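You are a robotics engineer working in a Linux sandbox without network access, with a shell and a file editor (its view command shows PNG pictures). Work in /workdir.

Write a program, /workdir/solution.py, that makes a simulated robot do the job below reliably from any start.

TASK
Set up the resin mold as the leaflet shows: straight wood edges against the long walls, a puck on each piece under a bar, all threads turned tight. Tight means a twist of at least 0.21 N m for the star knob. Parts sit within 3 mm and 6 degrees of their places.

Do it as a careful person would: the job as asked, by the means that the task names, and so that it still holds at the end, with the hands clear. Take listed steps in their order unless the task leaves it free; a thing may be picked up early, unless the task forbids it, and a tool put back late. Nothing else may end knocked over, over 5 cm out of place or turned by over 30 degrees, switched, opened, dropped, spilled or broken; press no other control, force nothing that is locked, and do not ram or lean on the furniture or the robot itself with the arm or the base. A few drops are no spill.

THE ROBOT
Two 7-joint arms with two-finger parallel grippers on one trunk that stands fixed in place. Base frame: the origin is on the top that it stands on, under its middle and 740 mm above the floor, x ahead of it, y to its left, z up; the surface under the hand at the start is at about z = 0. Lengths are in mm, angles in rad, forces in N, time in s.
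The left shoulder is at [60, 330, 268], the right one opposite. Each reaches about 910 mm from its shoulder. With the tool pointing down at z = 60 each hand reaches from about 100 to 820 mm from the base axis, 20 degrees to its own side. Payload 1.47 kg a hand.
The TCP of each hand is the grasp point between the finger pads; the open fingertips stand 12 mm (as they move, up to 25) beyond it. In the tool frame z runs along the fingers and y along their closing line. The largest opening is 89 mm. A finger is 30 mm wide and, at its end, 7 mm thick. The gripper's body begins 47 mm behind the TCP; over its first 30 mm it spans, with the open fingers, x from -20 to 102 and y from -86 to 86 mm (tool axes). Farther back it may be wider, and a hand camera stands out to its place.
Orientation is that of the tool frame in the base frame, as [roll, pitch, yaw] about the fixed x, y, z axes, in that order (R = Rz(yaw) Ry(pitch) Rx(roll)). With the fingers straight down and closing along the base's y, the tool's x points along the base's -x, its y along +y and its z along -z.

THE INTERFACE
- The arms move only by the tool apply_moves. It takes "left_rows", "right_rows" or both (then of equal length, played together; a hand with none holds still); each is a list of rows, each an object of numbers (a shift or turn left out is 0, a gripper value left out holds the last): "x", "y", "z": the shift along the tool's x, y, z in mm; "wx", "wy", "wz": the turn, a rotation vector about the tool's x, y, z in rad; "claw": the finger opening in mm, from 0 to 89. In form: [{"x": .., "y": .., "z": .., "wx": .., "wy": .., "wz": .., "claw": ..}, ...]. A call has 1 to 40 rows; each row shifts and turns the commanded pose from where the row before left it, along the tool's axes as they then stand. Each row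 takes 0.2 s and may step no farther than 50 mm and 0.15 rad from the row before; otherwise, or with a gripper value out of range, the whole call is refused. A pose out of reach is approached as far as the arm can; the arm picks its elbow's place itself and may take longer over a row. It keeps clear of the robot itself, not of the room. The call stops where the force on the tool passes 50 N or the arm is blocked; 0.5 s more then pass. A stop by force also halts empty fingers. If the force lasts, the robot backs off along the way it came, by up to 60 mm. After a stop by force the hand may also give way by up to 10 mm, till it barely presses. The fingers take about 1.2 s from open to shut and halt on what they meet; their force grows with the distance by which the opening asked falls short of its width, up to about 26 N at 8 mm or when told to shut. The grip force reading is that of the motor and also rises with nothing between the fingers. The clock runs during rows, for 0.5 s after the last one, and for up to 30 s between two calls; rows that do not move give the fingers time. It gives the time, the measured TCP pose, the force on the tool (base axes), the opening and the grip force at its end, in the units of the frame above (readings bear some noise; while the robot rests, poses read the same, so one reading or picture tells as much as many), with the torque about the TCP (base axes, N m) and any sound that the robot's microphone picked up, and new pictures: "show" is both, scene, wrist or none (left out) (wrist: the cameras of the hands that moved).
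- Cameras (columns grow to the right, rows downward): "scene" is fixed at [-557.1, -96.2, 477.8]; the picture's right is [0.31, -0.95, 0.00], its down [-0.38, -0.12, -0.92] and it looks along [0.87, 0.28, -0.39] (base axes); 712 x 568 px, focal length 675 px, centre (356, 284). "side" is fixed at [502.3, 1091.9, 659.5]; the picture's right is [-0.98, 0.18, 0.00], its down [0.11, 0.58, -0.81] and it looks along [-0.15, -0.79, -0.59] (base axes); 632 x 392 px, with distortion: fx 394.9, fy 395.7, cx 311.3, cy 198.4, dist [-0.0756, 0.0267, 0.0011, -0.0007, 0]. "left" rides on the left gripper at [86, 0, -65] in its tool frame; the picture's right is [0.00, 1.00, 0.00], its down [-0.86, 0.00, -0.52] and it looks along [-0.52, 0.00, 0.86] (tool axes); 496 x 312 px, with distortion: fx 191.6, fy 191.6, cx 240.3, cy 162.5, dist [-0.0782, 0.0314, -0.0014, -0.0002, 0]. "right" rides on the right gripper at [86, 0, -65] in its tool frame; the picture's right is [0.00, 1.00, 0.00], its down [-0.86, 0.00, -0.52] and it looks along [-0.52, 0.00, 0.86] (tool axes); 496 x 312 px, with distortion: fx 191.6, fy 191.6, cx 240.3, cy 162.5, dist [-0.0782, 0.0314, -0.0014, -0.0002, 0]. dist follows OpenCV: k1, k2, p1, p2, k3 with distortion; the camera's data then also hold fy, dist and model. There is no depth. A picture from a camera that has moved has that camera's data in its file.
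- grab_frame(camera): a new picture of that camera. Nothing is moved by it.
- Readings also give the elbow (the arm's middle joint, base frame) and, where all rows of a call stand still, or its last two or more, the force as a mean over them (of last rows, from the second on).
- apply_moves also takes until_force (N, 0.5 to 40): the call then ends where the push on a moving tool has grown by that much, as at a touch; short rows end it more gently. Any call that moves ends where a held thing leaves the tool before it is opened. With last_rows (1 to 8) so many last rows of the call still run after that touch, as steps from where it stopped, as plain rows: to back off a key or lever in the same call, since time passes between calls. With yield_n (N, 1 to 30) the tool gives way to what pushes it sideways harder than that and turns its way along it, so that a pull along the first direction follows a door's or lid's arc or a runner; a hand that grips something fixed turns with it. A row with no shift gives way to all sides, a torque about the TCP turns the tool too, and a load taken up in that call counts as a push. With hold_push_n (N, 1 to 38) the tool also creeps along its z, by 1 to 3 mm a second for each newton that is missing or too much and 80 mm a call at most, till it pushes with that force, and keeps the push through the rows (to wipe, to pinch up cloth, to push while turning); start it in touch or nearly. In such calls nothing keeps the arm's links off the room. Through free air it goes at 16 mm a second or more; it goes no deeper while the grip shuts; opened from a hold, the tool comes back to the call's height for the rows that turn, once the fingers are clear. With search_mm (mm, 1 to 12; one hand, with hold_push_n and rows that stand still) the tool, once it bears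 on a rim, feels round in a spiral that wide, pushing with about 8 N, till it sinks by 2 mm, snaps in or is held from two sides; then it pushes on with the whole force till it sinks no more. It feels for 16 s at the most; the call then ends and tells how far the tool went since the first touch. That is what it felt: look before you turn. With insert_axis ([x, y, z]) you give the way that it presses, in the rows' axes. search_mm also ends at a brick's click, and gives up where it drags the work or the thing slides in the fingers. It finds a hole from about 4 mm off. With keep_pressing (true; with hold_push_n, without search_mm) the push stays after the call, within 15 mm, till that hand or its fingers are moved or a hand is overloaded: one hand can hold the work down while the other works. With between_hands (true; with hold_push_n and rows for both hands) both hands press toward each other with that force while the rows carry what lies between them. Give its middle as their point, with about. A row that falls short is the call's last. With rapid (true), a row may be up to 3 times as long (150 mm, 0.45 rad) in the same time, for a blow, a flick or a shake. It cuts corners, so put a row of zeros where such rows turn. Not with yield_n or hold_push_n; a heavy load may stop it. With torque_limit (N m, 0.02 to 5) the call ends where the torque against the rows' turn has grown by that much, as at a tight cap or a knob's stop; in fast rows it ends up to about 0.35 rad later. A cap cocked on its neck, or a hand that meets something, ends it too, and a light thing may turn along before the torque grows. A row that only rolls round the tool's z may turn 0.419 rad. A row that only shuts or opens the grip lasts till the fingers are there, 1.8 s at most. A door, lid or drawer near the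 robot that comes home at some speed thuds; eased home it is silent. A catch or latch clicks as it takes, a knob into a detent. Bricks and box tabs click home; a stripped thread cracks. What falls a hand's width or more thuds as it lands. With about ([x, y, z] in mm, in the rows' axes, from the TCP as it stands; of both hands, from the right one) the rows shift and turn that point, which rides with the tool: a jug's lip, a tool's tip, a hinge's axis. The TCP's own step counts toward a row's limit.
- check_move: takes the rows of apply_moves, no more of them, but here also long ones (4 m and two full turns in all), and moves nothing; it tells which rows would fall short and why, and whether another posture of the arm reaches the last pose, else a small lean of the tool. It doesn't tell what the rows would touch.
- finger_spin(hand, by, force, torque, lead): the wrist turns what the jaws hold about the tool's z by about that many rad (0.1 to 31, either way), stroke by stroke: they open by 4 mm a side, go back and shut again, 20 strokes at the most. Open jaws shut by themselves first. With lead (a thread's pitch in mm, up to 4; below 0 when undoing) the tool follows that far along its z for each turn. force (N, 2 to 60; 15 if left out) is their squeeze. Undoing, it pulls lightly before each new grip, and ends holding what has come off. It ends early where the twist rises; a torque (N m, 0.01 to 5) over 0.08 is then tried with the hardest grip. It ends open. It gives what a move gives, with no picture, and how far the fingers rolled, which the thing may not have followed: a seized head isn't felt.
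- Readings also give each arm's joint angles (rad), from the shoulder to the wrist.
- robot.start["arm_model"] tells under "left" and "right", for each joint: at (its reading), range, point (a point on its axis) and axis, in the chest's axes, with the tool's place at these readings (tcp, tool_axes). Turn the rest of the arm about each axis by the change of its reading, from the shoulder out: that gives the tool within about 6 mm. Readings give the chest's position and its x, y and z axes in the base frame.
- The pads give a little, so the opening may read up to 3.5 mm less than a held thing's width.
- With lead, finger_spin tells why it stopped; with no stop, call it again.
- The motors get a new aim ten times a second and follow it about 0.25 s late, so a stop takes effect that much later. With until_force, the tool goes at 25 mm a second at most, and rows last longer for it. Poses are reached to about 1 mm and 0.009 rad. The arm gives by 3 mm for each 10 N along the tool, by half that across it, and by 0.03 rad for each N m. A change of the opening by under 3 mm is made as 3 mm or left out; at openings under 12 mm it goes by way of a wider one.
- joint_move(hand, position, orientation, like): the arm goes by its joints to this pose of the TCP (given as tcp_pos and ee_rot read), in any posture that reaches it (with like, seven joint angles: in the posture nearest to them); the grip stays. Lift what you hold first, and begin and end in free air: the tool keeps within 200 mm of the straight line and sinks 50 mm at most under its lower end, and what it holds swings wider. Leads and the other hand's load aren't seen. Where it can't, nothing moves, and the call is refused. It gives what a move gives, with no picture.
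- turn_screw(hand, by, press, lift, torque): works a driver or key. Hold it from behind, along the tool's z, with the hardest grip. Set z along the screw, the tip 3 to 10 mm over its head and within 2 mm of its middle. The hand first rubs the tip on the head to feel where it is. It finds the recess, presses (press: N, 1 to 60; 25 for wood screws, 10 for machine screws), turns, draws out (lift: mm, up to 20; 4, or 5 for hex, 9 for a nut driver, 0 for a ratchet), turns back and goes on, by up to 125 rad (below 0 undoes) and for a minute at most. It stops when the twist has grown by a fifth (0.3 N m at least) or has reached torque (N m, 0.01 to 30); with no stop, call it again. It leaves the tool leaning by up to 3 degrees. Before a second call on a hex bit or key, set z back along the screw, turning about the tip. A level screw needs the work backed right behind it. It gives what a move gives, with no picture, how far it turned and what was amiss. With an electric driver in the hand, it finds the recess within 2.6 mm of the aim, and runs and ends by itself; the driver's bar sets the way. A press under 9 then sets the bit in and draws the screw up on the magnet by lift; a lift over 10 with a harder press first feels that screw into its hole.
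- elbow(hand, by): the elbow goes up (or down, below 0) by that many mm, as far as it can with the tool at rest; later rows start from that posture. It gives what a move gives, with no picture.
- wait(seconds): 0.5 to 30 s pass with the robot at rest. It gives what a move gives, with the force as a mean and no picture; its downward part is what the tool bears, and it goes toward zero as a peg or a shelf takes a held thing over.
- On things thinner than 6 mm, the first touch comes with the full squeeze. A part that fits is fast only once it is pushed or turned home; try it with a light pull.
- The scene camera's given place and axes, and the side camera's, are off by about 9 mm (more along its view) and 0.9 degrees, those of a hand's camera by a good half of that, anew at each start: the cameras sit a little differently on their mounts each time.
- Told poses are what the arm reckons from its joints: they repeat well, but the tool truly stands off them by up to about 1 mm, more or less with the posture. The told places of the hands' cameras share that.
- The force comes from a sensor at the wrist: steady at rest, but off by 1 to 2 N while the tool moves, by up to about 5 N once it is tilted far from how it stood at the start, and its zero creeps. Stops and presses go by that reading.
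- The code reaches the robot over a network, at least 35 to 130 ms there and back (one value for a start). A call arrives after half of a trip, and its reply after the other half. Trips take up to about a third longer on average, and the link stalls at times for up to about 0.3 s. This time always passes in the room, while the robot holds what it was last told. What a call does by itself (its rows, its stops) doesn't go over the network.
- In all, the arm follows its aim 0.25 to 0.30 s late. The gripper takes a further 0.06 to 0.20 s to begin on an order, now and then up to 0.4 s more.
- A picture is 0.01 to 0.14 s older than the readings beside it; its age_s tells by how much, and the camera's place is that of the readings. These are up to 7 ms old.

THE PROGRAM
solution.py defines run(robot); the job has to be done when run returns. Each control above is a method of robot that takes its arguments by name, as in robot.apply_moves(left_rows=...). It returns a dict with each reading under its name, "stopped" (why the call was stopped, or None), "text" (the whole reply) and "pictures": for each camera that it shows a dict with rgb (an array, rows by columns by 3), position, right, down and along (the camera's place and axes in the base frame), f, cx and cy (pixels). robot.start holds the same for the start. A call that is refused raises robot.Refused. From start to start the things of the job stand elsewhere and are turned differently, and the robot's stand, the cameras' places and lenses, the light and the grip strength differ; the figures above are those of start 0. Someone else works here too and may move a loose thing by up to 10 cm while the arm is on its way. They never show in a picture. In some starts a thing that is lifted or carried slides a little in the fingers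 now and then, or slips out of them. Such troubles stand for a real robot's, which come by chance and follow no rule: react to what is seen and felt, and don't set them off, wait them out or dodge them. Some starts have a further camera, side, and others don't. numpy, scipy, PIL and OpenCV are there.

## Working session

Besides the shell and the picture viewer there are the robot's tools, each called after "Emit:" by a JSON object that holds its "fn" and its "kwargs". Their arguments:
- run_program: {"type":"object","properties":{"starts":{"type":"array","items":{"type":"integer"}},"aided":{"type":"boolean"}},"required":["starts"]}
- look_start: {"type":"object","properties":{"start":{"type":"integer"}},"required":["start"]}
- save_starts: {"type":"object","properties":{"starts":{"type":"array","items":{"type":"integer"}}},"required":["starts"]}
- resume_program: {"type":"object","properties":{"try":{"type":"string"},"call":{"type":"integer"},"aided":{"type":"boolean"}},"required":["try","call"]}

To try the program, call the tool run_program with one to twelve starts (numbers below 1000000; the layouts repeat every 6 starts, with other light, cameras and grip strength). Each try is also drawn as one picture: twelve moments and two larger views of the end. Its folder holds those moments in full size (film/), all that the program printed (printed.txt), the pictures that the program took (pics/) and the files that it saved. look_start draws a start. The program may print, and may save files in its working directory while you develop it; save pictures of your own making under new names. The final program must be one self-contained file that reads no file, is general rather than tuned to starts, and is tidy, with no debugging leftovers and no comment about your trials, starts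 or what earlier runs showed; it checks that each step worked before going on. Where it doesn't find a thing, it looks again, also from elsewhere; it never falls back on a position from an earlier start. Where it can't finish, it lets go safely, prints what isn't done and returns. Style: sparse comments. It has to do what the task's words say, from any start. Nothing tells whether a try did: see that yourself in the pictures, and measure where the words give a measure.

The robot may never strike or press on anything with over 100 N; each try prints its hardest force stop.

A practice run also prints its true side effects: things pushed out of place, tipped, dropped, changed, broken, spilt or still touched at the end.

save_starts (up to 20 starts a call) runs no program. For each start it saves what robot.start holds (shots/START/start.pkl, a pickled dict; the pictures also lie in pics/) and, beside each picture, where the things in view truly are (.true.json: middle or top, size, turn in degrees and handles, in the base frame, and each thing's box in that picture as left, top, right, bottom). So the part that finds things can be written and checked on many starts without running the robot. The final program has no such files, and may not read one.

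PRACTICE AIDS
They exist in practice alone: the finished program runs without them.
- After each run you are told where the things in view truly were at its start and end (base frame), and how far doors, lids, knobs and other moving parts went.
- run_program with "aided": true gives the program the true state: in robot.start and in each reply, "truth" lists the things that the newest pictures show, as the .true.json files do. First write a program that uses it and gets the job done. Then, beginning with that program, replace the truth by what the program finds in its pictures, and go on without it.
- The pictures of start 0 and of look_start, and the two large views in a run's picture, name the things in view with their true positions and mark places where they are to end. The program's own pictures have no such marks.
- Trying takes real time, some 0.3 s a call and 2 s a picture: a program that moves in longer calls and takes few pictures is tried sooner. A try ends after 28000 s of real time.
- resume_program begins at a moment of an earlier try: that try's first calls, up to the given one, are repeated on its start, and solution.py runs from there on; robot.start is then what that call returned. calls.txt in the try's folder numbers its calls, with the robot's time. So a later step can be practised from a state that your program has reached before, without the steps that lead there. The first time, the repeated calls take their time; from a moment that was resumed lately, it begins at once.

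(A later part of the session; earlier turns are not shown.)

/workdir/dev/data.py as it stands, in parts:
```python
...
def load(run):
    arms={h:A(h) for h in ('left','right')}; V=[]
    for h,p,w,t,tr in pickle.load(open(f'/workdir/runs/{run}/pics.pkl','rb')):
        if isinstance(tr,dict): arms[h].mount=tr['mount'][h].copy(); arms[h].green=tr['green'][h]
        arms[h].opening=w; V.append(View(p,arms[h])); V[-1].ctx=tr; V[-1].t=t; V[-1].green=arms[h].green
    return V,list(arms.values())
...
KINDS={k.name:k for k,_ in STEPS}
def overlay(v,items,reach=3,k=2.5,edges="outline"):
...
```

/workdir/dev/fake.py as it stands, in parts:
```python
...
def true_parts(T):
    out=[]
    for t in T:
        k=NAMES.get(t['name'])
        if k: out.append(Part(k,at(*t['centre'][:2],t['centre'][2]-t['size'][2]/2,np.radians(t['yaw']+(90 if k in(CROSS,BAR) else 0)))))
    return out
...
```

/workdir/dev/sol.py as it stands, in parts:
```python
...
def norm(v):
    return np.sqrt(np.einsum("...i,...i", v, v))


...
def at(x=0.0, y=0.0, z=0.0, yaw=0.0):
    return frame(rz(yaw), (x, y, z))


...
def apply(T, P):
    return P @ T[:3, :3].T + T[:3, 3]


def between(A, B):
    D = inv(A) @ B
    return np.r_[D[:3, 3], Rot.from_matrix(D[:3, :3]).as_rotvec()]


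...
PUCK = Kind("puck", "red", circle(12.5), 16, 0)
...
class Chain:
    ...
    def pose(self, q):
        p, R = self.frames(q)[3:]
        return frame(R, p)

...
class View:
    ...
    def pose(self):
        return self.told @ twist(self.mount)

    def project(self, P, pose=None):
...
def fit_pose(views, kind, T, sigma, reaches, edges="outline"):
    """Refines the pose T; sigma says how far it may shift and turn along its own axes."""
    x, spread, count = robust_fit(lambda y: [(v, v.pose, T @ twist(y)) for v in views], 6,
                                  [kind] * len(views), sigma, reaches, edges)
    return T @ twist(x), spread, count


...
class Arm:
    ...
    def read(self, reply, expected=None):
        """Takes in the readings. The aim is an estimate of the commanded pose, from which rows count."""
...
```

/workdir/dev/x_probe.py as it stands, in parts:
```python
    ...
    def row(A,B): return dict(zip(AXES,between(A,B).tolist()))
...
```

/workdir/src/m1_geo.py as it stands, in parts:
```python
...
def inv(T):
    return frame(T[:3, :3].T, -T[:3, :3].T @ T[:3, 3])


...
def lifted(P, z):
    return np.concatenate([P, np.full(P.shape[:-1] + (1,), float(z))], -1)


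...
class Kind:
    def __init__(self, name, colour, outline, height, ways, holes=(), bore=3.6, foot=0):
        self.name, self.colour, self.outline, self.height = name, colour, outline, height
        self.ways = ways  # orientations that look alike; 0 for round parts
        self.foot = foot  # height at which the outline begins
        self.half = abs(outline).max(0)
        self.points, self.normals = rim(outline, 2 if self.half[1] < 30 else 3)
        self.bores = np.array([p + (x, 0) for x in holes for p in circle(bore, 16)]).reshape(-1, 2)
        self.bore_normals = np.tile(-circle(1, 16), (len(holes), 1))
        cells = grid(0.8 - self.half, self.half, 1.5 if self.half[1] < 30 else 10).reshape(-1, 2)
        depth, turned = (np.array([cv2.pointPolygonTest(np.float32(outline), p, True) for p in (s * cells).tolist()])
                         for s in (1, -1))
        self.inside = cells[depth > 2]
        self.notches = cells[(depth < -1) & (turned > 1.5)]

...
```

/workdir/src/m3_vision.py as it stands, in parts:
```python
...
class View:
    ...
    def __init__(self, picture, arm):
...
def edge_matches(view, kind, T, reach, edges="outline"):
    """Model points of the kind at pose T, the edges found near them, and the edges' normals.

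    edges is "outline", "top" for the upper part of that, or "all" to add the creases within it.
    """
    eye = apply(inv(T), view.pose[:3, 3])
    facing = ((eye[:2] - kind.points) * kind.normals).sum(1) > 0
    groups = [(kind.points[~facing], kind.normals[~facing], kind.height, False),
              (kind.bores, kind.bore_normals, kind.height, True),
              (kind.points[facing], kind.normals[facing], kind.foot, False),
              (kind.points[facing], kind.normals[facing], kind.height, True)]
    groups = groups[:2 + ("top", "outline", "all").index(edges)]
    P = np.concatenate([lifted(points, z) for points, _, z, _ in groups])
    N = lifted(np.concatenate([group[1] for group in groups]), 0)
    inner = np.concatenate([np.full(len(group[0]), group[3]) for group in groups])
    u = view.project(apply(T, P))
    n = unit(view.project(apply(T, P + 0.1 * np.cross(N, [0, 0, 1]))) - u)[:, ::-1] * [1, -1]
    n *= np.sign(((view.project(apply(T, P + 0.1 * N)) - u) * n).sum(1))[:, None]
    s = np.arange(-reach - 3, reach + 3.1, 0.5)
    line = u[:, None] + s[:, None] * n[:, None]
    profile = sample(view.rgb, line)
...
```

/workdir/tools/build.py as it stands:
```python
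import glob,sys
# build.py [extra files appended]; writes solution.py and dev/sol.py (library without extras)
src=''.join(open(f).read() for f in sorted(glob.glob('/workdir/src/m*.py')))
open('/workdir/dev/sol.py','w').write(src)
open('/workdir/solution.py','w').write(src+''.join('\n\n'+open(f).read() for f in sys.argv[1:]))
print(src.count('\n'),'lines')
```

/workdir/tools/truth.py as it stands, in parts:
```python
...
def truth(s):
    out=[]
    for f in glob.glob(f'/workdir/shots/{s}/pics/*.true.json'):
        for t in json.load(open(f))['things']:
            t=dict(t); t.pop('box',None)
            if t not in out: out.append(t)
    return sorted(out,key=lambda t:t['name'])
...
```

```bash
cd /workdir; ls runs/021_start58/pics | head -4; ls runs/021_start58/pics | wc -l; ls shots/0 shots/0/pics; head -c 700 shots/0/pics/*left*.true.json; for s in 57 58 59; do grep -A12 "puck .* slot" runs/021_start$s/log.txt | grep -E "puck|held|left|free" | cut -c1-120 | awk -v s=$s '{print s,$0}' | grep -v "left -\?[0-9]"| head -24; done
```

```text
000_left.json
000_left.png
000_right.json
000_right.png
246
shots/0:
pics
start.pkl

shots/0/pics:
000_left.json
000_left.png
000_left.true.json
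000_right.json
000_right.png
000_right.true.json
000_scene.json
000_scene.png
000_scene.true.json
000_side.json
000_side.png
000_side.true.json
{"time_s": 0.0, "things": [{"name": "mold base", "centre": [388.0, 201.0, 40.0], "size": [280.0, 180.0, 79.0], "yaw": -129.0, "tilt": 0, "foot_top_z": [0.0, 79.0], "box": [-35, -13, 169, 172]}, {"name": "long wall", "centre": [524.0, 534.0, 20.0], "size": [256.0, 20.0, 40.0], "yaw": -112.0, "tilt": 0, "foot_top_z": [0.0, 40.0], "box": [192, 137, 308, 190]}, {"name": "long wall", "centre": [573.0, 453.0, 20.0], "size": [256.0, 20.0, 40.0], "yaw": -135.0, "tilt": 0, "foot_top_z": [0.0, 40.0], "box": [164, 141, 259, 219]}, {"name": "cross wall", "centre": [576.0, 360.0, 20.0], "size": [12.0, 124.0, 40.0], "yaw": -60.0, "tilt": 0, "foot_top_z": [0.0, 40.0], "box": [153, 159, 196, 208]}, {"name":57 c245 p72 puck right [730 -432] -> [424 -90] slot 1.00 2.10 2.20 [-0.15 0.77 -0.01 1.6 0.1 0.52 -0.24] [0.55 0.05 0.04 2.
57 c255 p75 held [-0.2 0.0 0.0|0 0 0] 12 [-1.2 0.0 -1.9|0 0 0] 15
57 c257 p76 held [-0.3 0.0 0.0|0 0 0] 10 [-0.6 0.0 -0.3|0 0 0] 10
57 c262 p77 free z [-0.3 0.8 -1.5|-0 -1 -0]
57 c262 p77 left at [-0.4 1.5 0.0|0 0 0] 23 [1 1 0]
57 c262 p77 puck right [804 -347] -> [510 -162] slot 1.00 3.10 2.60 [-0.03 1 0.01 1.17 -0 0.71 -0.02] [-0.33 0.22 0.63 2.42
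57 c274 p80 held [-0.1 0.1 0.0|0 0 0] 8 [-1.7 -0.0 -1.7|0 0 0] 16
57 c276 p81 held [-0.1 0.0 -0.0|0 0 0] 17 [-0.8 0.1 -1.0|0 0 0] 17
57 c281 p82 free z [0.2 1.1 -1.9|-0 1 -0]
57 c281 p82 left at [0.1 2.3 0.0|0 0 0] 21 [1 1 0]
57 c281 p82 puck right [786 -500] -> [458 -223] slot 2.10 2.20 2.90 [-0.3 0.89 0.08 1.51 0.28 0.25 -0.52] [1.2 0.63 -0.9 1.
57 c293 p85 held [-0.4 0.0 0.0|0 0 0] 16 [-1.0 0.1 -1.1|0 0 0] 16
57 c295 p86 held [-0.1 -0.0 0.0|0 0 0] 14 [-0.0 -0.0 0.4|0 0 0] 14
57 c300 p87 free z [0.1 -0.4 -0.3|-0 1 0]
57 c300 p87 left at [0.0 -0.1 0.0|0 0 0] 21 [1 1 0]
57 c300 p87 puck right [869 -420] -> [371 -151] slot 2.10 3.50 2.90 [-0.15 1.15 0.05 1.03 0.06 0.45 -0.18] [1.71 0.74 -1.21
57 c313 p90 held [0.0 -0.0 -0.0|0 0 0] 15 [-0.5 0.1 -1.5|0 0 0] 16
57 c315 p91 held [0.1 0.0 -0.0|0 0 0] 12 [0.2 0.0 0.1|0 0 0] 12
57 c320 p92 free z [-0.6 0.2 -0.1|0 -3 0]
57 c320 p92 left at [-0.7 0.3 0.0|0 0 0] 19 [1 1 0]
58 c256 p70 puck left [77 -145] -> [362 128] slot 0.00 1.60 2.50 [1.4 0.36 0.13 2.22 -0.09 0.56 1.6] [0.67 -0.04 -0.09 2.62
58 c267 p73 held [0.4 0.0 -0.2|0 0 0] 12 [-0.3 -0.0 -0.8|0 0 0] 11
58 c269 p74 held [0.1 0.1 -0.0|0 0 0] 8 [-3.2 -0.0 -1.6|0 0 0] 9
58 c274 p75 free z [-0.1 0.1 -1.2|0 -1 -0]
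58 c274 p75 left at [-0.0 1.1 0.0|0 0 0] 16 [1 1 0]
58 c274 p75 puck left [201 -181] -> [441 208] slot 1.00 1.60 2.40 [1.26 0.4 0.03 2.25 -0.31 0.25 0.53] [0.4 -0.04 -0.09 2.7
58 c285 p78 held [-0.2 -0.0 0.0|0 0 0] 9 [-1.8 0.0 -1.8|0 0 0] 13
58 c287 p79 held [-0.1 -0.0 0.0|0 0 0] 8 [-2.4 -0.0 -1.9|0 0 0] 13
58 c292 p80 free z [-0.0 0.0 -0.7|-0 1 0]
58 c292 p80 left at [0.0 0.5 0.0|0 0 0] 23 [1 1 0]
58 c292 p80 puck right [324 -126] -> [305 184] slot 1.00 2.10 2.50 [0.74 -0.02 -0.01 2.77 -0.69 0.39 1.89] [0.94 0.49 0.11 
58 c305 p83 held [-0.4 -0.0 0.1|0 0 0] 10 [-1.1 0.2 -0.1|0 0 0] 15
58 c307 p84 held [-0.2 -0.0 0.0|0 0 0] 15 [-0.5 0.1 -0.2|0 0 0] 14
58 c312 p85 free z [0.5 -0.8 -1.0|0 3 -0]
58 c312 p85 left at [0.5 -1.4 0.0|0 0 0] 14 [1 1 0]
58 c312 p85 puck left [26 -93] -> [383 263] slot 1.00 2.60 3.00 [0.91 0.37 0.64 2.29 0 0.69 -2.14] [-0.54 0.01 0.82 2.51 -0
58 c326 p88 held [-0.5 -0.0 0.1|0 0 0] 8 [-1.9 0.0 0.2|0 0 0] 9
58 c328 p89 held [-0.1 0.0 0.0|0 0 0] 13 [-1.8 0.0 -1.7|0 0 0] 16
58 c333 p90 free z [0.2 -0.2 -0.2|0 1 -0]
58 c333 p90 left at [0.2 -0.3 0.0|0 0 0] 14 [1 1 0]
58 c333 p90 clamp bar left [228 -12] -> [412 236] slot 0.00 1.60 1.60 [1.06 0.13 0.05 2.58 -0.02 0.43 2.06] [-0.42 -0.11 0.
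59 c272 p75 puck left [161 -155] -> [447 176] slot 0.00 1.60 2.70 [1.35 0.41 0.01 2.14 -0.01 0.59 1.9] [0.61 0.11 -0.23 2.4
59 c284 p78 held [-0.1 0.0 0.1|0 0 0] 7 [-1.3 0.1 0.5|0 0 0] 11
59 c286 p79 held [0.1 0.0 -0.0|0 0 0] 8 [-1.3 0.1 0.7|0 0 0] 9
59 c291 p80 free z [-0.6 0.1 -0.8|-0 -2 -0]
59 c291 p80 left at [-0.7 0.8 0.0|0 0 0] 20 [1 1 0]
59 c291 p80 puck left [205 -283] -> [372 94] slot 1.00 2.10 2.50 [1.37 0.64 -0.02 1.83 -0.16 0.43 0.45] [0.65 -0.08 0 2.77 
59 c301 p82 trouble the puck was not gripped
59 c310 p85 puck left [263 -261] -> [388 230] slot 2.10 1.80 3.00 [1.4 0.61 -0.12 1.9 -0.89 0.39 1.59] [1.58 0.7 -1.25 2.18
59 c322 p88 held [-0.4 0.0 0.0|0 0 0] 14 [-0.9 0.1 -0.7|0 0 0] 15
59 c324 p89 held [0.0 0.1 0.0|0 0 0] 13 [0.2 0.2 0.8|0 0 0] 12
59 c329 p90 free z [0.4 -1.0 -0.8|0 2 -0]
59 c329 p90 left at [0.5 -1.0 0.0|0 0 0] 18 [1 1 0]
59 c329 p90 puck left [205 -282] -> [371 94] slot 1.00 2.20 2.90 [1.37 0.64 -0.02 1.84 -0.16 0.43 0.45] [0.77 -0.08 -0.12 2
59 c339 p92 trouble the puck was not gripped
59 c348 p95 puck left [206 -282] -> [373 92] slot 1.00 3.70 2.70 [1.28 0.63 0.05 1.84 0.09 0.41 -0.33] [0.76 -0.07 -0.11 2.
59 c360 p98 held [-0.3 -0.1 0.1|0 0 0] 6 [-2.3 -0.0 -1.2|0 0 0] 12
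59 c362 p99 held [-0.1 0.0 -0.0|0 0 0] 16 [-0.8 0.0 -1.0|0 0 0] 18
59 c367 p100 free z [-0.4 1.1 -1.8|0 -1 0]
59 c367 p100 left at [-0.5 2.0 0.0|0 0 0] 24 [1 1 0]
59 c367 p100 puck left [96 -211] -> [313 148] slot 1.00 4.00 3.30 [1.48 0.43 0.03 2.18 -0.41 0.32 0.84] [-0.91 -0.7 1.55 2.
59 c382 p103 held [0.0 0.1 -0.0|0 0 0] 10 [-1.2 0.1 -1.0|0 0 0] 10
59 c384 p104 held [0.0 0.1 -0.0|0 0 0] 13 [-1.2 0.1 -1.3|0 0 0] 14
59 c389 p105 free z [0.6 -0.6 -0.8|-0 4 0]
59 c389 p105 left at [0.7 -1.1 0.0|0 0 0] 14 [1 1 0]
```

```bash
cd /workdir; cat dev/data.py; python - <<'E'
import pickle,cv2,numpy as np
P=pickle.load(open('/workdir/runs/021_start57/pics.pkl','rb'))
ims=[]
for i in (73,74,75,77,79,80,82,87):
    im=np.uint8(P[i][1]['rgb']); r=(im[...,0].astype(int)>1.8*im[...,1])&(im[...,0]>60)
    n,l,st,c=cv2.connectedComponentsWithStats(np.uint8(r)); k=1+np.argmax(st[1:,4]-abs(c[1:,0]-240)*5); x,y=map(int,c[k])
    crop=cv2.getRectSubPix(im,(80,80),(x,y)); crop=cv2.resize(crop,None,fx=4.5,fy=4.5,interpolation=cv2.INTER_CUBIC); cv2.putText(crop,str(i),(4,14),0,.5,(255,255,0),1); ims.append(crop)
cv2.imwrite('/workdir/view/a.png',np.vstack([np.hstack(ims[:4]),np.hstack(ims[4:])])[...,::-1])
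E
```

```text
from fake import *
class A:
    def __init__(s,n): s.name=n; s.mount=np.zeros(6); s.green=np.array([115.,140,112]); s.opening=89
def load(run):
    arms={h:A(h) for h in ('left','right')}; V=[]
    for h,p,w,t,tr in pickle.load(open(f'/workdir/runs/{run}/pics.pkl','rb')):
        if isinstance(tr,dict): arms[h].mount=tr['mount'][h].copy(); arms[h].green=tr['green'][h]
        arms[h].opening=w; V.append(View(p,arms[h])); V[-1].ctx=tr; V[-1].t=t; V[-1].green=arms[h].green
    return V,list(arms.values())
RUNS=['010_start%d'%s for s in (12,33,9,10,32,49)]
def lay(run): return true_parts(truth(int(run.split('start')[1])%6))
np.set_printoptions(precision=3,suppress=True,linewidth=170)
def drawmap(W,V=None,extra=(),k=.5,lo=(-300,-800),hi=(1150,850)):
    c=grid(lo,hi,1/k); P=lifted(c,1.); im=np.zeros(c.shape[:2]+(3,),np.uint8)
    im[W.lookup(W.inset,P,-1)>0]=(60,60,60); im[W.lookup(np.float32(W.bare),P,0)>.5]=(90,150,90)
    if W.clutter is not None:
        h=W.lookup(np.float32((W.clutter<0).sum(2)),P,0); m=h>.3; im[m]=np.c_[np.minimum(255,120+h[m]*8),h[m]*9,h[m]*0]
        im[abs(W.leaflet_distance(P))<2]=(255,255,255); im[abs(c@W.wall[:2]-W.wall[2])<2]=(255,0,255)
    im[abs(W.stand_distance(P))<2]=(200,200,255)
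    im=np.ascontiguousarray(im)
    for parts,col in ((extra,(255,255,0)),(W.parts+[Part(BASE,W.base)],(0,255,255))):
        for p in parts: cv2.polylines(im,[np.int32((apply(p.pose,lifted(p.kind.outline,0))[:,:2]-lo)[:,::-1]*k)],True,col)
    return im.transpose(1,0,2)[::-1]
KINDS={k.name:k for k,_ in STEPS}
def overlay(v,items,reach=3,k=2.5,edges="outline"):
    im=cv2.resize(np.uint8(v.rgb*(0.6+0.4*v.clear[...,None])),None,fx=k,fy=k,interpolation=cv2.INTER_CUBIC)
    for kind,T in items:
        for z in (kind.foot,kind.height):
            for u in v.project(apply(T,lifted(kind.points,z))): cv2.circle(im,np.int32((u+.5)*k-.5+.5).tolist(),0,(255,255,0),1)
        P,u,n=edge_matches(v,kind,T,reach,edges)
        for x in u: cv2.circle(im,np.int32((x+.5)*k-.5+.5).tolist(),1,(255,0,0),-1)
    return im
```

View /workdir/view/a.png

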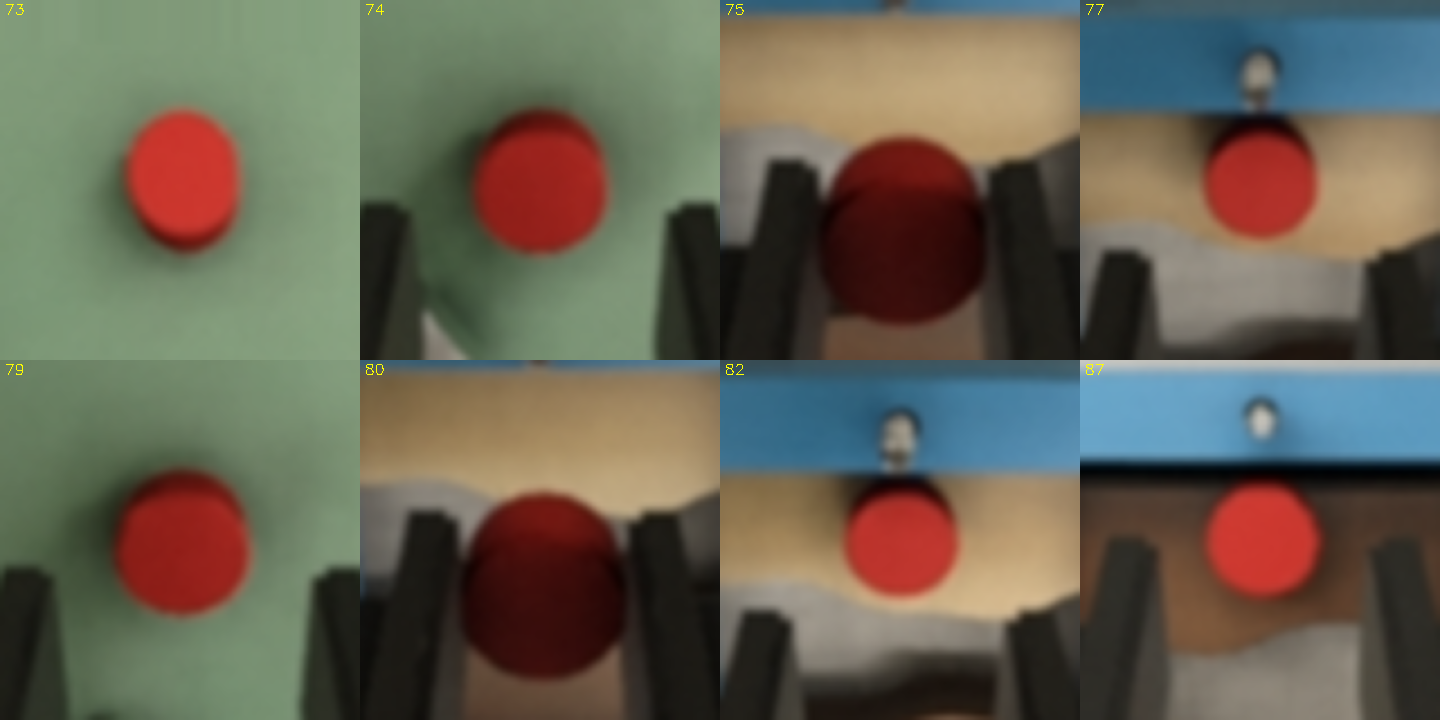

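```bash
cd /workdir/dev; cat > t_puck.py <<'E'
from data import *
import sys
import sol
for s in (57,58,59):
    V,arms=load(f'021_start{s}'); L=[p for p in true_parts(truth(s%6)) if p.kind is PUCK]
    for i,v in enumerate(V):
        if not v.ctx or 'take' not in v.ctx['stack']: continue
        tcp=v.tool[:3,3]+v.tool[:3,2]*20
        p=min(L,key=lambda p:norm(p.pose[:2,3]-tcp[:2]))
        if norm(p.pose[:2,3]-tcp[:2])>8 or not any(k=='puck' and sl is None and norm(T[:2,3]-p.pose[:2,3])<6 for k,T,sl in v.ctx['parts']): continue
        yaw=np.arctan2(*v.tool[1::-1,1])+np.pi/2; T0=at(*p.pose[:2,3],0,yaw); o=''
        for e in ('top','outline','all'):
            T,sp,n=fit_pose([v],PUCK,T0,[3,3,0,0,0,0],(8,4,2,2),e); d=between(T0,T); o+=f' | {e} {d[0]:5.1f} {d[1]:5.1f} {n:2d}'
        print(s,i,int(v.tool[2,3]),f'{v.tool[2,0]:.2f}',o)
E
python t_puck.py
```

```text
57 73 135 0.26  | top   0.8  -0.6 14 | outline   0.4  -0.6 22 | all   0.4  -0.6 29
57 74 67 0.26  | top   0.8  -0.3 14 | outline   0.3  -0.4 23 | all   0.7  -0.3 26
57 78 136 0.26  | top   1.0  -0.3 14 | outline   0.6  -0.3 21 | all   0.7  -0.3 29
57 79 66 0.25  | top   1.3  -0.2 14 | outline   0.9  -0.3 19 | all   1.0  -0.3 28
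57 83 137 0.50  | top   0.8  -0.7 15 | outline   0.5  -0.7 24 | all   0.7  -0.8 34
57 84 68 0.50  | top   0.9  -0.5 15 | outline   0.7  -0.4 24 | all   0.8  -0.5 30
57 88 137 0.50  | top   1.0  -0.7 15 | outline   0.8  -0.7 24 | all   0.9  -0.7 33
57 89 68 0.49  | top   0.8  -0.7 14 | outline   0.5  -0.7 24 | all   0.6  -0.7 29
58 71 132 0.00  | top   0.5   1.0 14 | outline   0.0   1.0 24 | all  -0.0   1.0 33
58 72 64 -0.00  | top   0.7   0.7 14 | outline  -0.0   0.7 24 | all  -0.2   0.8 30
58 76 136 0.26  | top  -0.5   0.3 14 | outline  -0.9   0.4 21 | all  -0.8   0.3 30
58 77 67 0.26  | top  -0.2   0.4 14 | outline  -0.7   0.4 24 | all  -0.4   0.4 28
58 81 135 0.25  | top   1.3  -1.4 14 | outline   1.1  -1.3 24 | all   1.1  -1.4 34
58 82 67 0.26  | top   1.2  -1.0 13 | outline   1.1  -1.0 24 | all   1.1  -1.0 33
58 86 136 0.26  | top   0.9  -0.9 14 | outline   0.4  -0.9 24 | all   0.7  -0.9 32
58 87 67 0.25  | top   0.8  -1.0 14 | outline   0.4  -1.0 24 | all   0.7  -0.9 26
59 76 133 -0.00  | top   0.8   1.2 14 | outline   0.1   1.1 24 | all   0.3   1.2 33
59 77 63 -0.00  | top   1.2   1.3 14 | outline   0.4   1.3 24 | all   0.4   1.3 33
59 81 136 0.26  | top  -0.4  -0.3 14 | outline  -0.6  -0.3 19 | all  -0.7  -0.4 29
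59 82 67 0.26  | top  -0.2   0.1 14 | outline  -0.6   0.1 23 | all  -0.4   0.0 34
59 86 137 0.50  | top  -0.5   0.0 15 | outline  -0.8   0.0 19 | all  -0.8   0.0 28
59 87 68 0.50  | top  -0.6   0.0 16 | outline  -0.6   0.0 18 | all  -0.7   0.0 26
59 91 136 0.26  | top  -0.2   0.2 14 | outline  -0.5   0.2 18 | all  -0.5   0.2 29
59 92 66 0.26  | top  -0.4  -0.1 14 | outline  -0.7  -0.1 23 | all  -0.7  -0.1 33
59 96 136 0.26  | top  -0.2  -0.4 14 | outline  -0.5  -0.3 20 | all  -0.5  -0.4 29
59 97 66 0.26  | top  -0.1  -0.6 14 | outline  -0.5  -0.5 23 | all  -0.3  -0.6 32
59 101 136 0.26  | top   0.1   0.2 14 | outline  -0.3   0.2 22 | all  -0.2   0.1 32
59 102 67 0.26  | top   0.3   0.6 14 | outline  -0.2   0.6 24 | all  -0.2   0.6 32
```

```bash
cd /workdir; sed -n '/^c245 /,/^c281 .*left at/p' runs/021_start57/log.txt | cut -c1-110; sed -n '251,262p;270,281p' runs/021_start57/trace.txt | sed -E 's/real=[0-9.]+ //; s/ q=.*//' | cut -c1-170
```

```text
c245 p72 base [0.1 -0.1 0.3|-0 0 -0] 289 [0.38 0.29]
c245 p72 free z [-1.0 -0.3 0.9|0 -5 2]
c245 p72 left at [-1.6 -0.1 0.0|0 0 2] 100 [1 0.99 0]
c245 p72 @
c245 p72 puck right [730 -432] -> [424 -90] slot 1.00 2.10 2.20 [-0.15 0.77 -0.01 1.6 0.1 0.52 -0.24] [0.55 0.
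c255 p75 held [-0.2 0.0 0.0|0 0 0] 12 [-1.2 0.0 -1.9|0 0 0] 15
c255 p75 base [0.1 0.6 0.8|-0 -0 1] 220 [0.27 0.35]
c255 p75 off [-0.6 1.1 -0.2|-1 -2 2]
c257 p76 held [-0.3 0.0 0.0|0 0 0] 10 [-0.6 0.0 -0.3|0 0 0] 10
c257 p76 base [0.1 0.3 0.6|-0 -0 -1] 176 [0.3 0.34]
c257 p76 off [-0.3 -0.2 -0.1|-1 -2 1]
c259 p76 left -0.98
c262 p77 base [0.2 -0.0 0.8|-0 -0 1] 218 [0.27 0.34]
c262 p77 free z [-0.3 0.8 -1.5|-0 -1 -0]
c262 p77 left at [-0.4 1.5 0.0|0 0 0] 23 [1 1 0]
c262 p77 @
c262 p77 puck right [804 -347] -> [510 -162] slot 1.00 3.10 2.60 [-0.03 1 0.01 1.17 -0 0.71 -0.02] [-0.33 0.22
c274 p80 held [-0.1 0.1 0.0|0 0 0] 8 [-1.7 -0.0 -1.7|0 0 0] 16
c274 p80 base [-0.4 -0.2 0.1|-0 0 1] 212 [0.25 0.35]
c274 p80 off [-1.0 1.2 -0.3|-2 -2 6]
c276 p81 held [-0.1 0.0 -0.0|0 0 0] 17 [-0.8 0.1 -1.0|0 0 0] 17
c276 p81 base [0.3 -0.1 0.4|-0 -0 1] 167 [0.29 0.37]
c276 p81 off [0.2 -0.2 0.1|-0 -2 -2]
c278 p81 left -1.81
c281 p82 base [-0.3 -0.1 0.0|-0 0 0] 211 [0.25 0.34]
c281 p82 free z [0.2 1.1 -1.9|-0 1 -0]
c281 p82 left at [0.1 2.3 0.0|0 0 0] 21 [1 1 0]
251 t=536.6 apply_moves right {'right_rows': 10, 'until_force': 6} p=[723.2, -431.5, 31.7] F=[-0.3, -0.2, 0.0] T=[0.04, -0.06, -0.01] w=36.0 g=0.0
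252 t=538.0 apply_moves right {'right_rows': 2} p=[723.3, -431.7, 31.4] F=[-0.4, -0.1, 0.4] T=[0.01, -0.06, 0.0] w=24.8 g=20.8
253 t=540.1 apply_moves right {'right_rows': 7} p=[723.0, -431.1, 136.1] F=[-0.2, -0.3, 0.2] T=[0.04, -0.02, 0.0] w=24.8 g=21.1
254 t=542.3 joint_move right {} p=[419.1, -94.3, 136.2] F=[-0.3, -0.3, 0.0] T=[0.04, -0.05, -0.03] w=24.8 g=20.7
255 t=543.2 apply_moves right {'right_rows': 1, 'show': 'wrist'} p=[419.9, -95.0, 136.0] F=[-0.2, -0.6, 0.1] T=[0.08, -0.04, -0.03] w=24.8 g=20.9
256 t=546.2 apply_moves right {'right_rows': 12, 'until_force': 6} p=[419.4, -93.6, 90.3] F=[0.0, -0.4, 0.1] T=[0.05, -0.01, -0.02] w=24.8 g=20.8
257 t=547.1 apply_moves right {'right_rows': 1, 'show': 'wrist'} p=[419.6, -93.6, 90.6] F=[-0.1, -0.4, 0.2] T=[0.05, -0.02, -0.02] w=24.8 g=21.3
258 t=548.9 apply_moves right {'right_rows': 6, 'until_force': 6} p=[419.8, -93.5, 90.7] F=[-0.2, -0.6, 0.0] T=[0.08, -0.03, -0.01] w=24.8 g=21.0
259 t=552.9 apply_moves right {'right_rows': 17, 'until_force': 5} p=[420.6, -93.4, 69.5] F=[-0.1, -0.4, 0.7] T=[0.07, -0.01, -0.01] w=24.8 g=20.6
260 t=554.2 apply_moves right {'right_rows': 2} p=[420.4, -93.4, 69.4] F=[-0.1, -0.5, 0.2] T=[0.07, -0.01, -0.01] w=29.5 g=0.2
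261 t=555.8 apply_moves right {'right_rows': 5} p=[420.1, -93.6, 135.2] F=[-0.1, -0.4, 0.0] T=[0.06, -0.03, -0.02] w=29.5 g=0.1
262 t=556.7 apply_moves right {'right_rows': 1, 'show': 'wrist'} p=[420.1, -93.6, 135.4] F=[-0.2, -0.4, 0.0] T=[0.06, -0.04, -0.02] w=29.5 g=0.0
270 t=574.1 apply_moves right {'right_rows': 9, 'until_force': 6} p=[797.8, -346.0, 31.3] F=[-0.4, -0.3, 0.3] T=[0.04, -0.06, 0.0] w=36.4 g=0.1
271 t=575.7 apply_moves right {'right_rows': 2} p=[797.8, -346.1, 31.3] F=[-0.3, -0.4, 0.4] T=[0.06, -0.05, 0.0] w=24.8 g=20.4
272 t=577.8 apply_moves right {'right_rows': 7} p=[796.8, -345.9, 136.9] F=[-0.2, -0.3, 0.1] T=[0.05, -0.04, 0.0] w=24.8 g=21.3
273 t=580.1 joint_move right {} p=[504.9, -166.2, 136.2] F=[-0.1, -0.4, 0.0] T=[0.04, -0.02, -0.01] w=24.8 g=20.6
274 t=580.9 apply_moves right {'right_rows': 1, 'show': 'wrist'} p=[505.8, -166.5, 136.0] F=[0.0, -0.5, 0.1] T=[0.05, -0.01, -0.01] w=24.8 g=21.0
275 t=584.0 apply_moves right {'right_rows': 12, 'until_force': 6} p=[505.7, -164.9, 91.7] F=[-0.3, -0.3, 0.3] T=[0.02, -0.06, -0.02] w=24.8 g=20.7
276 t=584.8 apply_moves right {'right_rows': 1, 'show': 'wrist'} p=[505.8, -165.0, 91.9] F=[-0.2, -0.3, 0.1] T=[0.02, -0.04, -0.03] w=24.8 g=20.9
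277 t=586.7 apply_moves right {'right_rows': 6, 'until_force': 6} p=[506.1, -164.8, 93.1] F=[-0.2, -0.4, 0.4] T=[0.03, -0.02, -0.03] w=24.8 g=21.0
278 t=590.8 apply_moves right {'right_rows': 17, 'until_force': 5} p=[506.4, -164.9, 70.3] F=[-0.2, -0.7, 1.0] T=[0.08, -0.03, -0.02] w=24.8 g=21.0
279 t=592.1 apply_moves right {'right_rows': 2} p=[506.4, -164.9, 70.2] F=[-0.2, -0.3, 0.3] T=[0.03, -0.03, -0.02] w=29.5 g=0.1
280 t=593.9 apply_moves right {'right_rows': 6} p=[506.0, -165.2, 135.6] F=[0.0, -0.6, 0.1] T=[0.09, -0.01, -0.02] w=29.5 g=0.0
281 t=594.8 apply_moves right {'right_rows': 1, 'show': 'wrist'} p=[506.0, -165.2, 136.4] F=[-0.2, -0.5, 0.2] T=[0.06, -0.03, -0.02] w=29.5 g=0.0
```

```bash
cd /workdir/dev; cat > t_puck2.py <<'E'
from data import *
ims=[]
for s,idx in ((57,(75,80,85,90)),(58,(73,78,83,88)),(59,(78,88,98,103))):
    V,arms=load(f'021_start{s}'); row=[]
    for i in idx:
        v=V[i]; T=v.tool@v.ctx['held'][v.hand][1]; k=5
        im=overlay(v,[(PUCK,T)],3,k,'all'); c=v.project(apply(T,np.array([0,0,8.])))*k
        im=np.uint8(255*(im/255)**0.6)
        row.append(cv2.getRectSubPix(im,(330,300),tuple(map(float,c.round()))))
    ims.append(np.hstack(row))
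cv2.imwrite('/workdir/view/a.png',np.vstack(ims)[...,::-1])
E
python t_puck2.py
```

```text
(no output)
```

View /workdir/view/a.png

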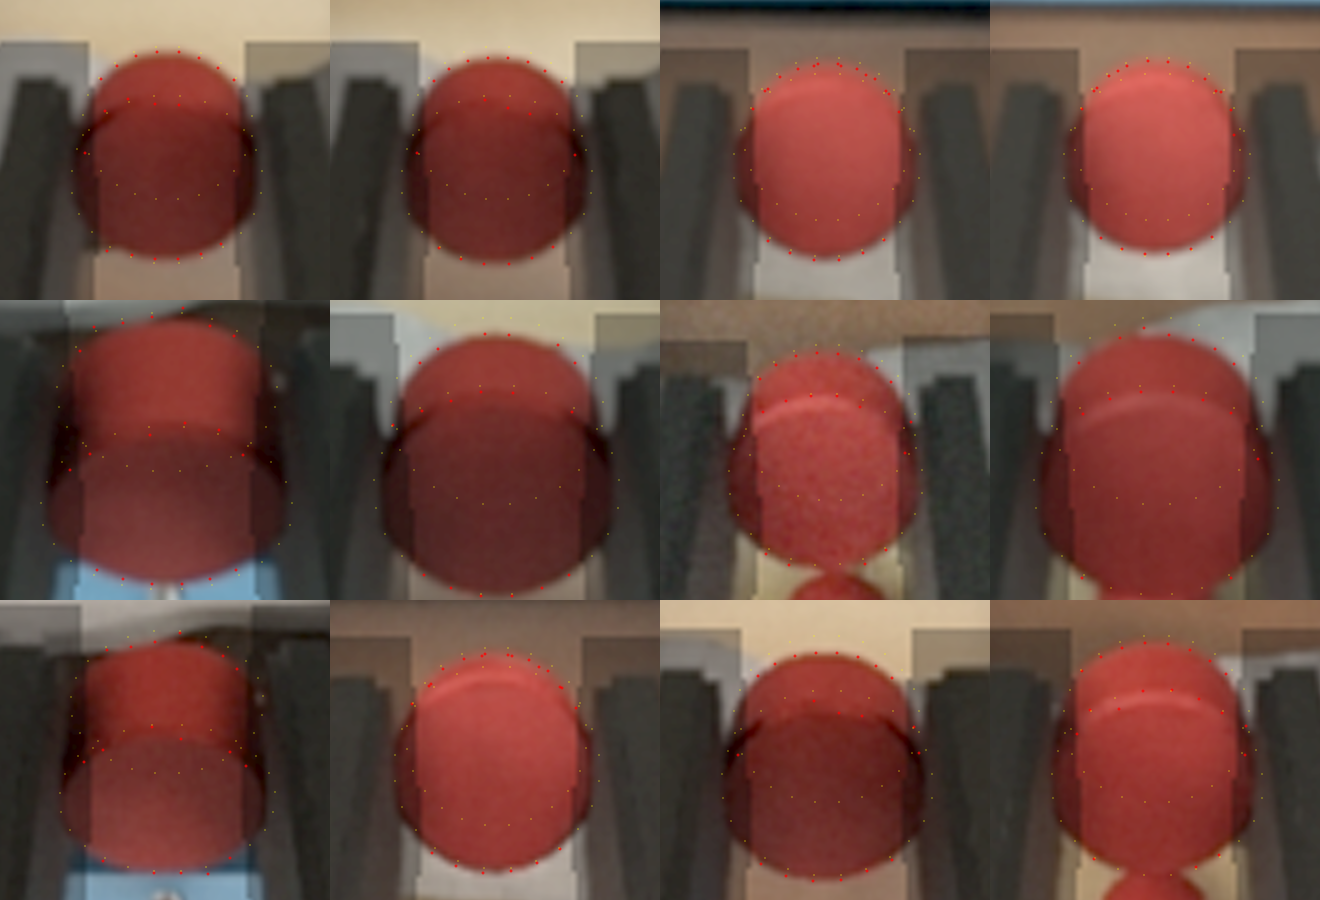

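```bash
cd /workdir; python - <<'E'
s=open('src/m1_geo.py').read()
s=s.replace("""    def __init__(self, name, colour, outline, height, ways, holes=(), bore=3.6, foot=0):
        self.name, self.colour, self.outline, self.height = name, colour, outline, height
""","""    def __init__(self, name, colour, outline, height, ways, holes=(), bore=3.6, foot=0, bevel=0.0):
        self.name, self.colour, self.outline, self.height, self.bevel = name, colour, outline, height, bevel
""")
open('src/m1_geo.py','w').write(s)
s=open('src/m3_vision.py').read()
s=s.replace("""    groups = [(kind.points[~facing], kind.normals[~facing], kind.height, False),
              (kind.bores, kind.bore_normals, kind.height, True),
              (kind.points[facing], kind.normals[facing], kind.foot, False),
              (kind.points[facing], kind.normals[facing], kind.height, True)]
""","""    points, top = kind.points - kind.bevel * kind.normals, kind.height - kind.bevel
    groups = [(points[~facing], kind.normals[~facing], top, False),
              (kind.bores, kind.bore_normals, kind.height, True),
              (points[facing], kind.normals[facing], kind.foot + kind.bevel, False),
              (points[facing], kind.normals[facing], top, True)]
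""").replace("P = np.concatenate([lifted(points, z) for points, _, z, _ in groups])","P = np.concatenate([lifted(group[0], group[2]) for group in groups])")
open('src/m3_vision.py','w').write(s)
E
python tools/build.py; cd dev; cat > t_bevel.py <<'E'
from data import *
import collections
S=collections.defaultdict(list)
for s in range(54,60):
    V,arms=load(f'021_start{s}')
    for a,v in zip(V,V[1:]):
        if v.ctx and v.ctx['held'][v.hand] and not (a.ctx and a.ctx['held'][a.hand]): S[v.ctx['held'][v.hand][0]].append(v)
    del V
np.set_printoptions(precision=1,suppress=True,linewidth=170)
for name,L in S.items():
    kind=KINDS[name]; turns=np.r_[1,1,1,np.full(3,bool(kind.ways))]
    for b in (0,.3,.5,.8,1.1):
        kind.bevel=b; R=[]
        for v in L:
            T=v.tool@v.ctx['held'][v.hand][1]
            S_,_,n=fit_pose([v],kind,T,turns*[3,.5,3,.004,.05,.008],(12,6,3,2),'all'); d=between(T,S_)
            sg=np.sign((inv(T)@v.tool)[0,0]); R.append([d[0]*sg,d[1]*sg,d[2],d[4]*sg*1e3,n,fit_pose([v],kind,T,turns*[.5,.4,.3,.002,.002,.004],(3,2,2),'all')[2]])
        print(name,b,len(L),np.median(R,0),np.median(abs(R-np.median(R,0)),0)[:4]*1.5)
E
python t_bevel.py
```

```text
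1523 lines
long wall 0 12 [ -0.6   0.1   0.3   5.7 129.5 121. ] [0.7 0.1 0.3 3.1]
long wall 0.3 12 [  0.6   0.1   1.2  -5.7 129.5 109.5] [0.5 0.1 0.3 3.4]
long wall 0.5 12 [  1.4   0.1   1.9 -12.9 130.5  84.5] [0.5 0.1 0.4 3.2]
long wall 0.8 12 [  2.5   0.1   3.1 -23.3 121.5  74. ] [0.5 0.1 0.6 4.2]
long wall 1.1 12 [  3.9   0.1   4.3 -35.7 105.5  57. ] [0.6 0.1 0.9 6.1]
cross wall 0 18 [-0.4  0.1  0.1 -0.3 41.5 38. ] [0.3 0.1 0.8 6.4]
cross wall 0.3 18 [ 0.3  0.1  1.2 -2.2 42.  37.5] [0.3 0.1 0.4 4.5]
cross wall 0.5 18 [ 0.7  0.1  1.8 -5.7 39.  25. ] [0.2 0.1 1.  6.8]
cross wall 0.8 18 [ 1.2  0.   2.6 -4.8 31.  19.5] [0.5 0.2 1.1 7.6]
cross wall 1.1 18 [ 1.8 -0.   3.4 -6.2 30.  18.5] [0.3 0.3 1.1 8.4]
walnut piece 0 11 [-0.1 -0.2  0.4 -2.3 74.  68. ] [ 0.9  0.4  0.8 16.8]
walnut piece 0.3 11 [  0.6  -0.2   1.4 -14.6  74.   61. ] [1.1 0.4 1.  7.1]
walnut piece 0.5 11 [  1.2  -0.2   2.  -17.2  73.   55. ] [0.6 0.3 0.8 9.2]
walnut piece 0.8 11 [  1.8  -0.2   3.  -15.2  70.   51. ] [ 0.6  0.2  1.  18.2]
walnut piece 1.1 11 [  2.5  -0.1   3.6 -20.5  67.   32. ] [ 1.   0.1  1.1 18.3]
maple piece 0 13 [-0.3  0.1  0.3 -0.  81.  76. ] [ 0.7  0.3  0.6 10.3]
maple piece 0.3 13 [ 0.2  0.2  1.5 -5.2 82.  70. ] [0.6 0.2 0.8 9.2]
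maple piece 0.5 13 [ 0.6  0.2  2.2 -8.5 82.  52. ] [ 0.5  0.2  0.8 12.9]
maple piece 0.8 13 [  1.3   0.2   3.2 -13.3  78.   38. ] [1.1 0.3 0.9 9. ]
maple piece 1.1 13 [  1.9   0.2   4.  -16.4  68.   32. ] [ 0.9  0.4  0.9 10.6]
puck 0 12 [-1.2  0.  -1.   0.  14.  10. ] [0.6 0.1 0.8 0. ]
puck 0.3 12 [-0.6  0.1 -0.2  0.  14.  12. ] [0.3 0.1 0.5 0. ]
puck 0.5 12 [-0.4  0.1  0.7  0.  14.5 12. ] [0.4 0.1 0.4 0. ]
puck 0.8 12 [ 0.   0.1  1.9  0.  14.   9.5] [0.4 0.1 0.9 0. ]
puck 1.1 12 [ 0.3  0.   1.8  0.  11.  10. ] [0.7 0.  1.3 0. ]
clamp bar 0 6 [ -0.2   0.1   0.1   4.3 119.  112.5] [0.9 0.2 0.3 4. ]
clamp bar 0.3 6 [  0.2   0.1   1.1  -4.1 119.5 114. ] [0.7 0.1 0.4 4.8]
clamp bar 0.5 6 [  0.4   0.1   1.8 -10.5 113.5  91.5] [0.6 0.1 0.5 4.6]
clamp bar 0.8 6 [  0.9   0.1   2.9 -21.2  99.5  78.5] [0.5 0.1 0.7 1.8]
clamp bar 1.1 6 [  1.3   0.1   4.1 -30.6  93.   69.5] [0.5 0.1 0.9 7.2]
star knob 0 12 [ 0.4  0.1  0.8  0.  28.5 27. ] [0.7 0.1 0.5 0. ]
star knob 0.3 12 [ 1.   0.1  1.3  0.  26.  21. ] [0.9 0.2 0.4 0. ]
star knob 0.5 12 [ 1.1  0.1  1.3  0.  22.5 19. ] [0.8 0.2 0.8 0. ]
star knob 0.8 12 [ 0.7  0.1  1.   0.  19.  18.5] [0.5 0.1 0.4 0. ]
star knob 1.1 12 [ 0.5  0.1  0.8  0.  18.5 17.5] [0.6 0.1 0.4 0. ]
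```

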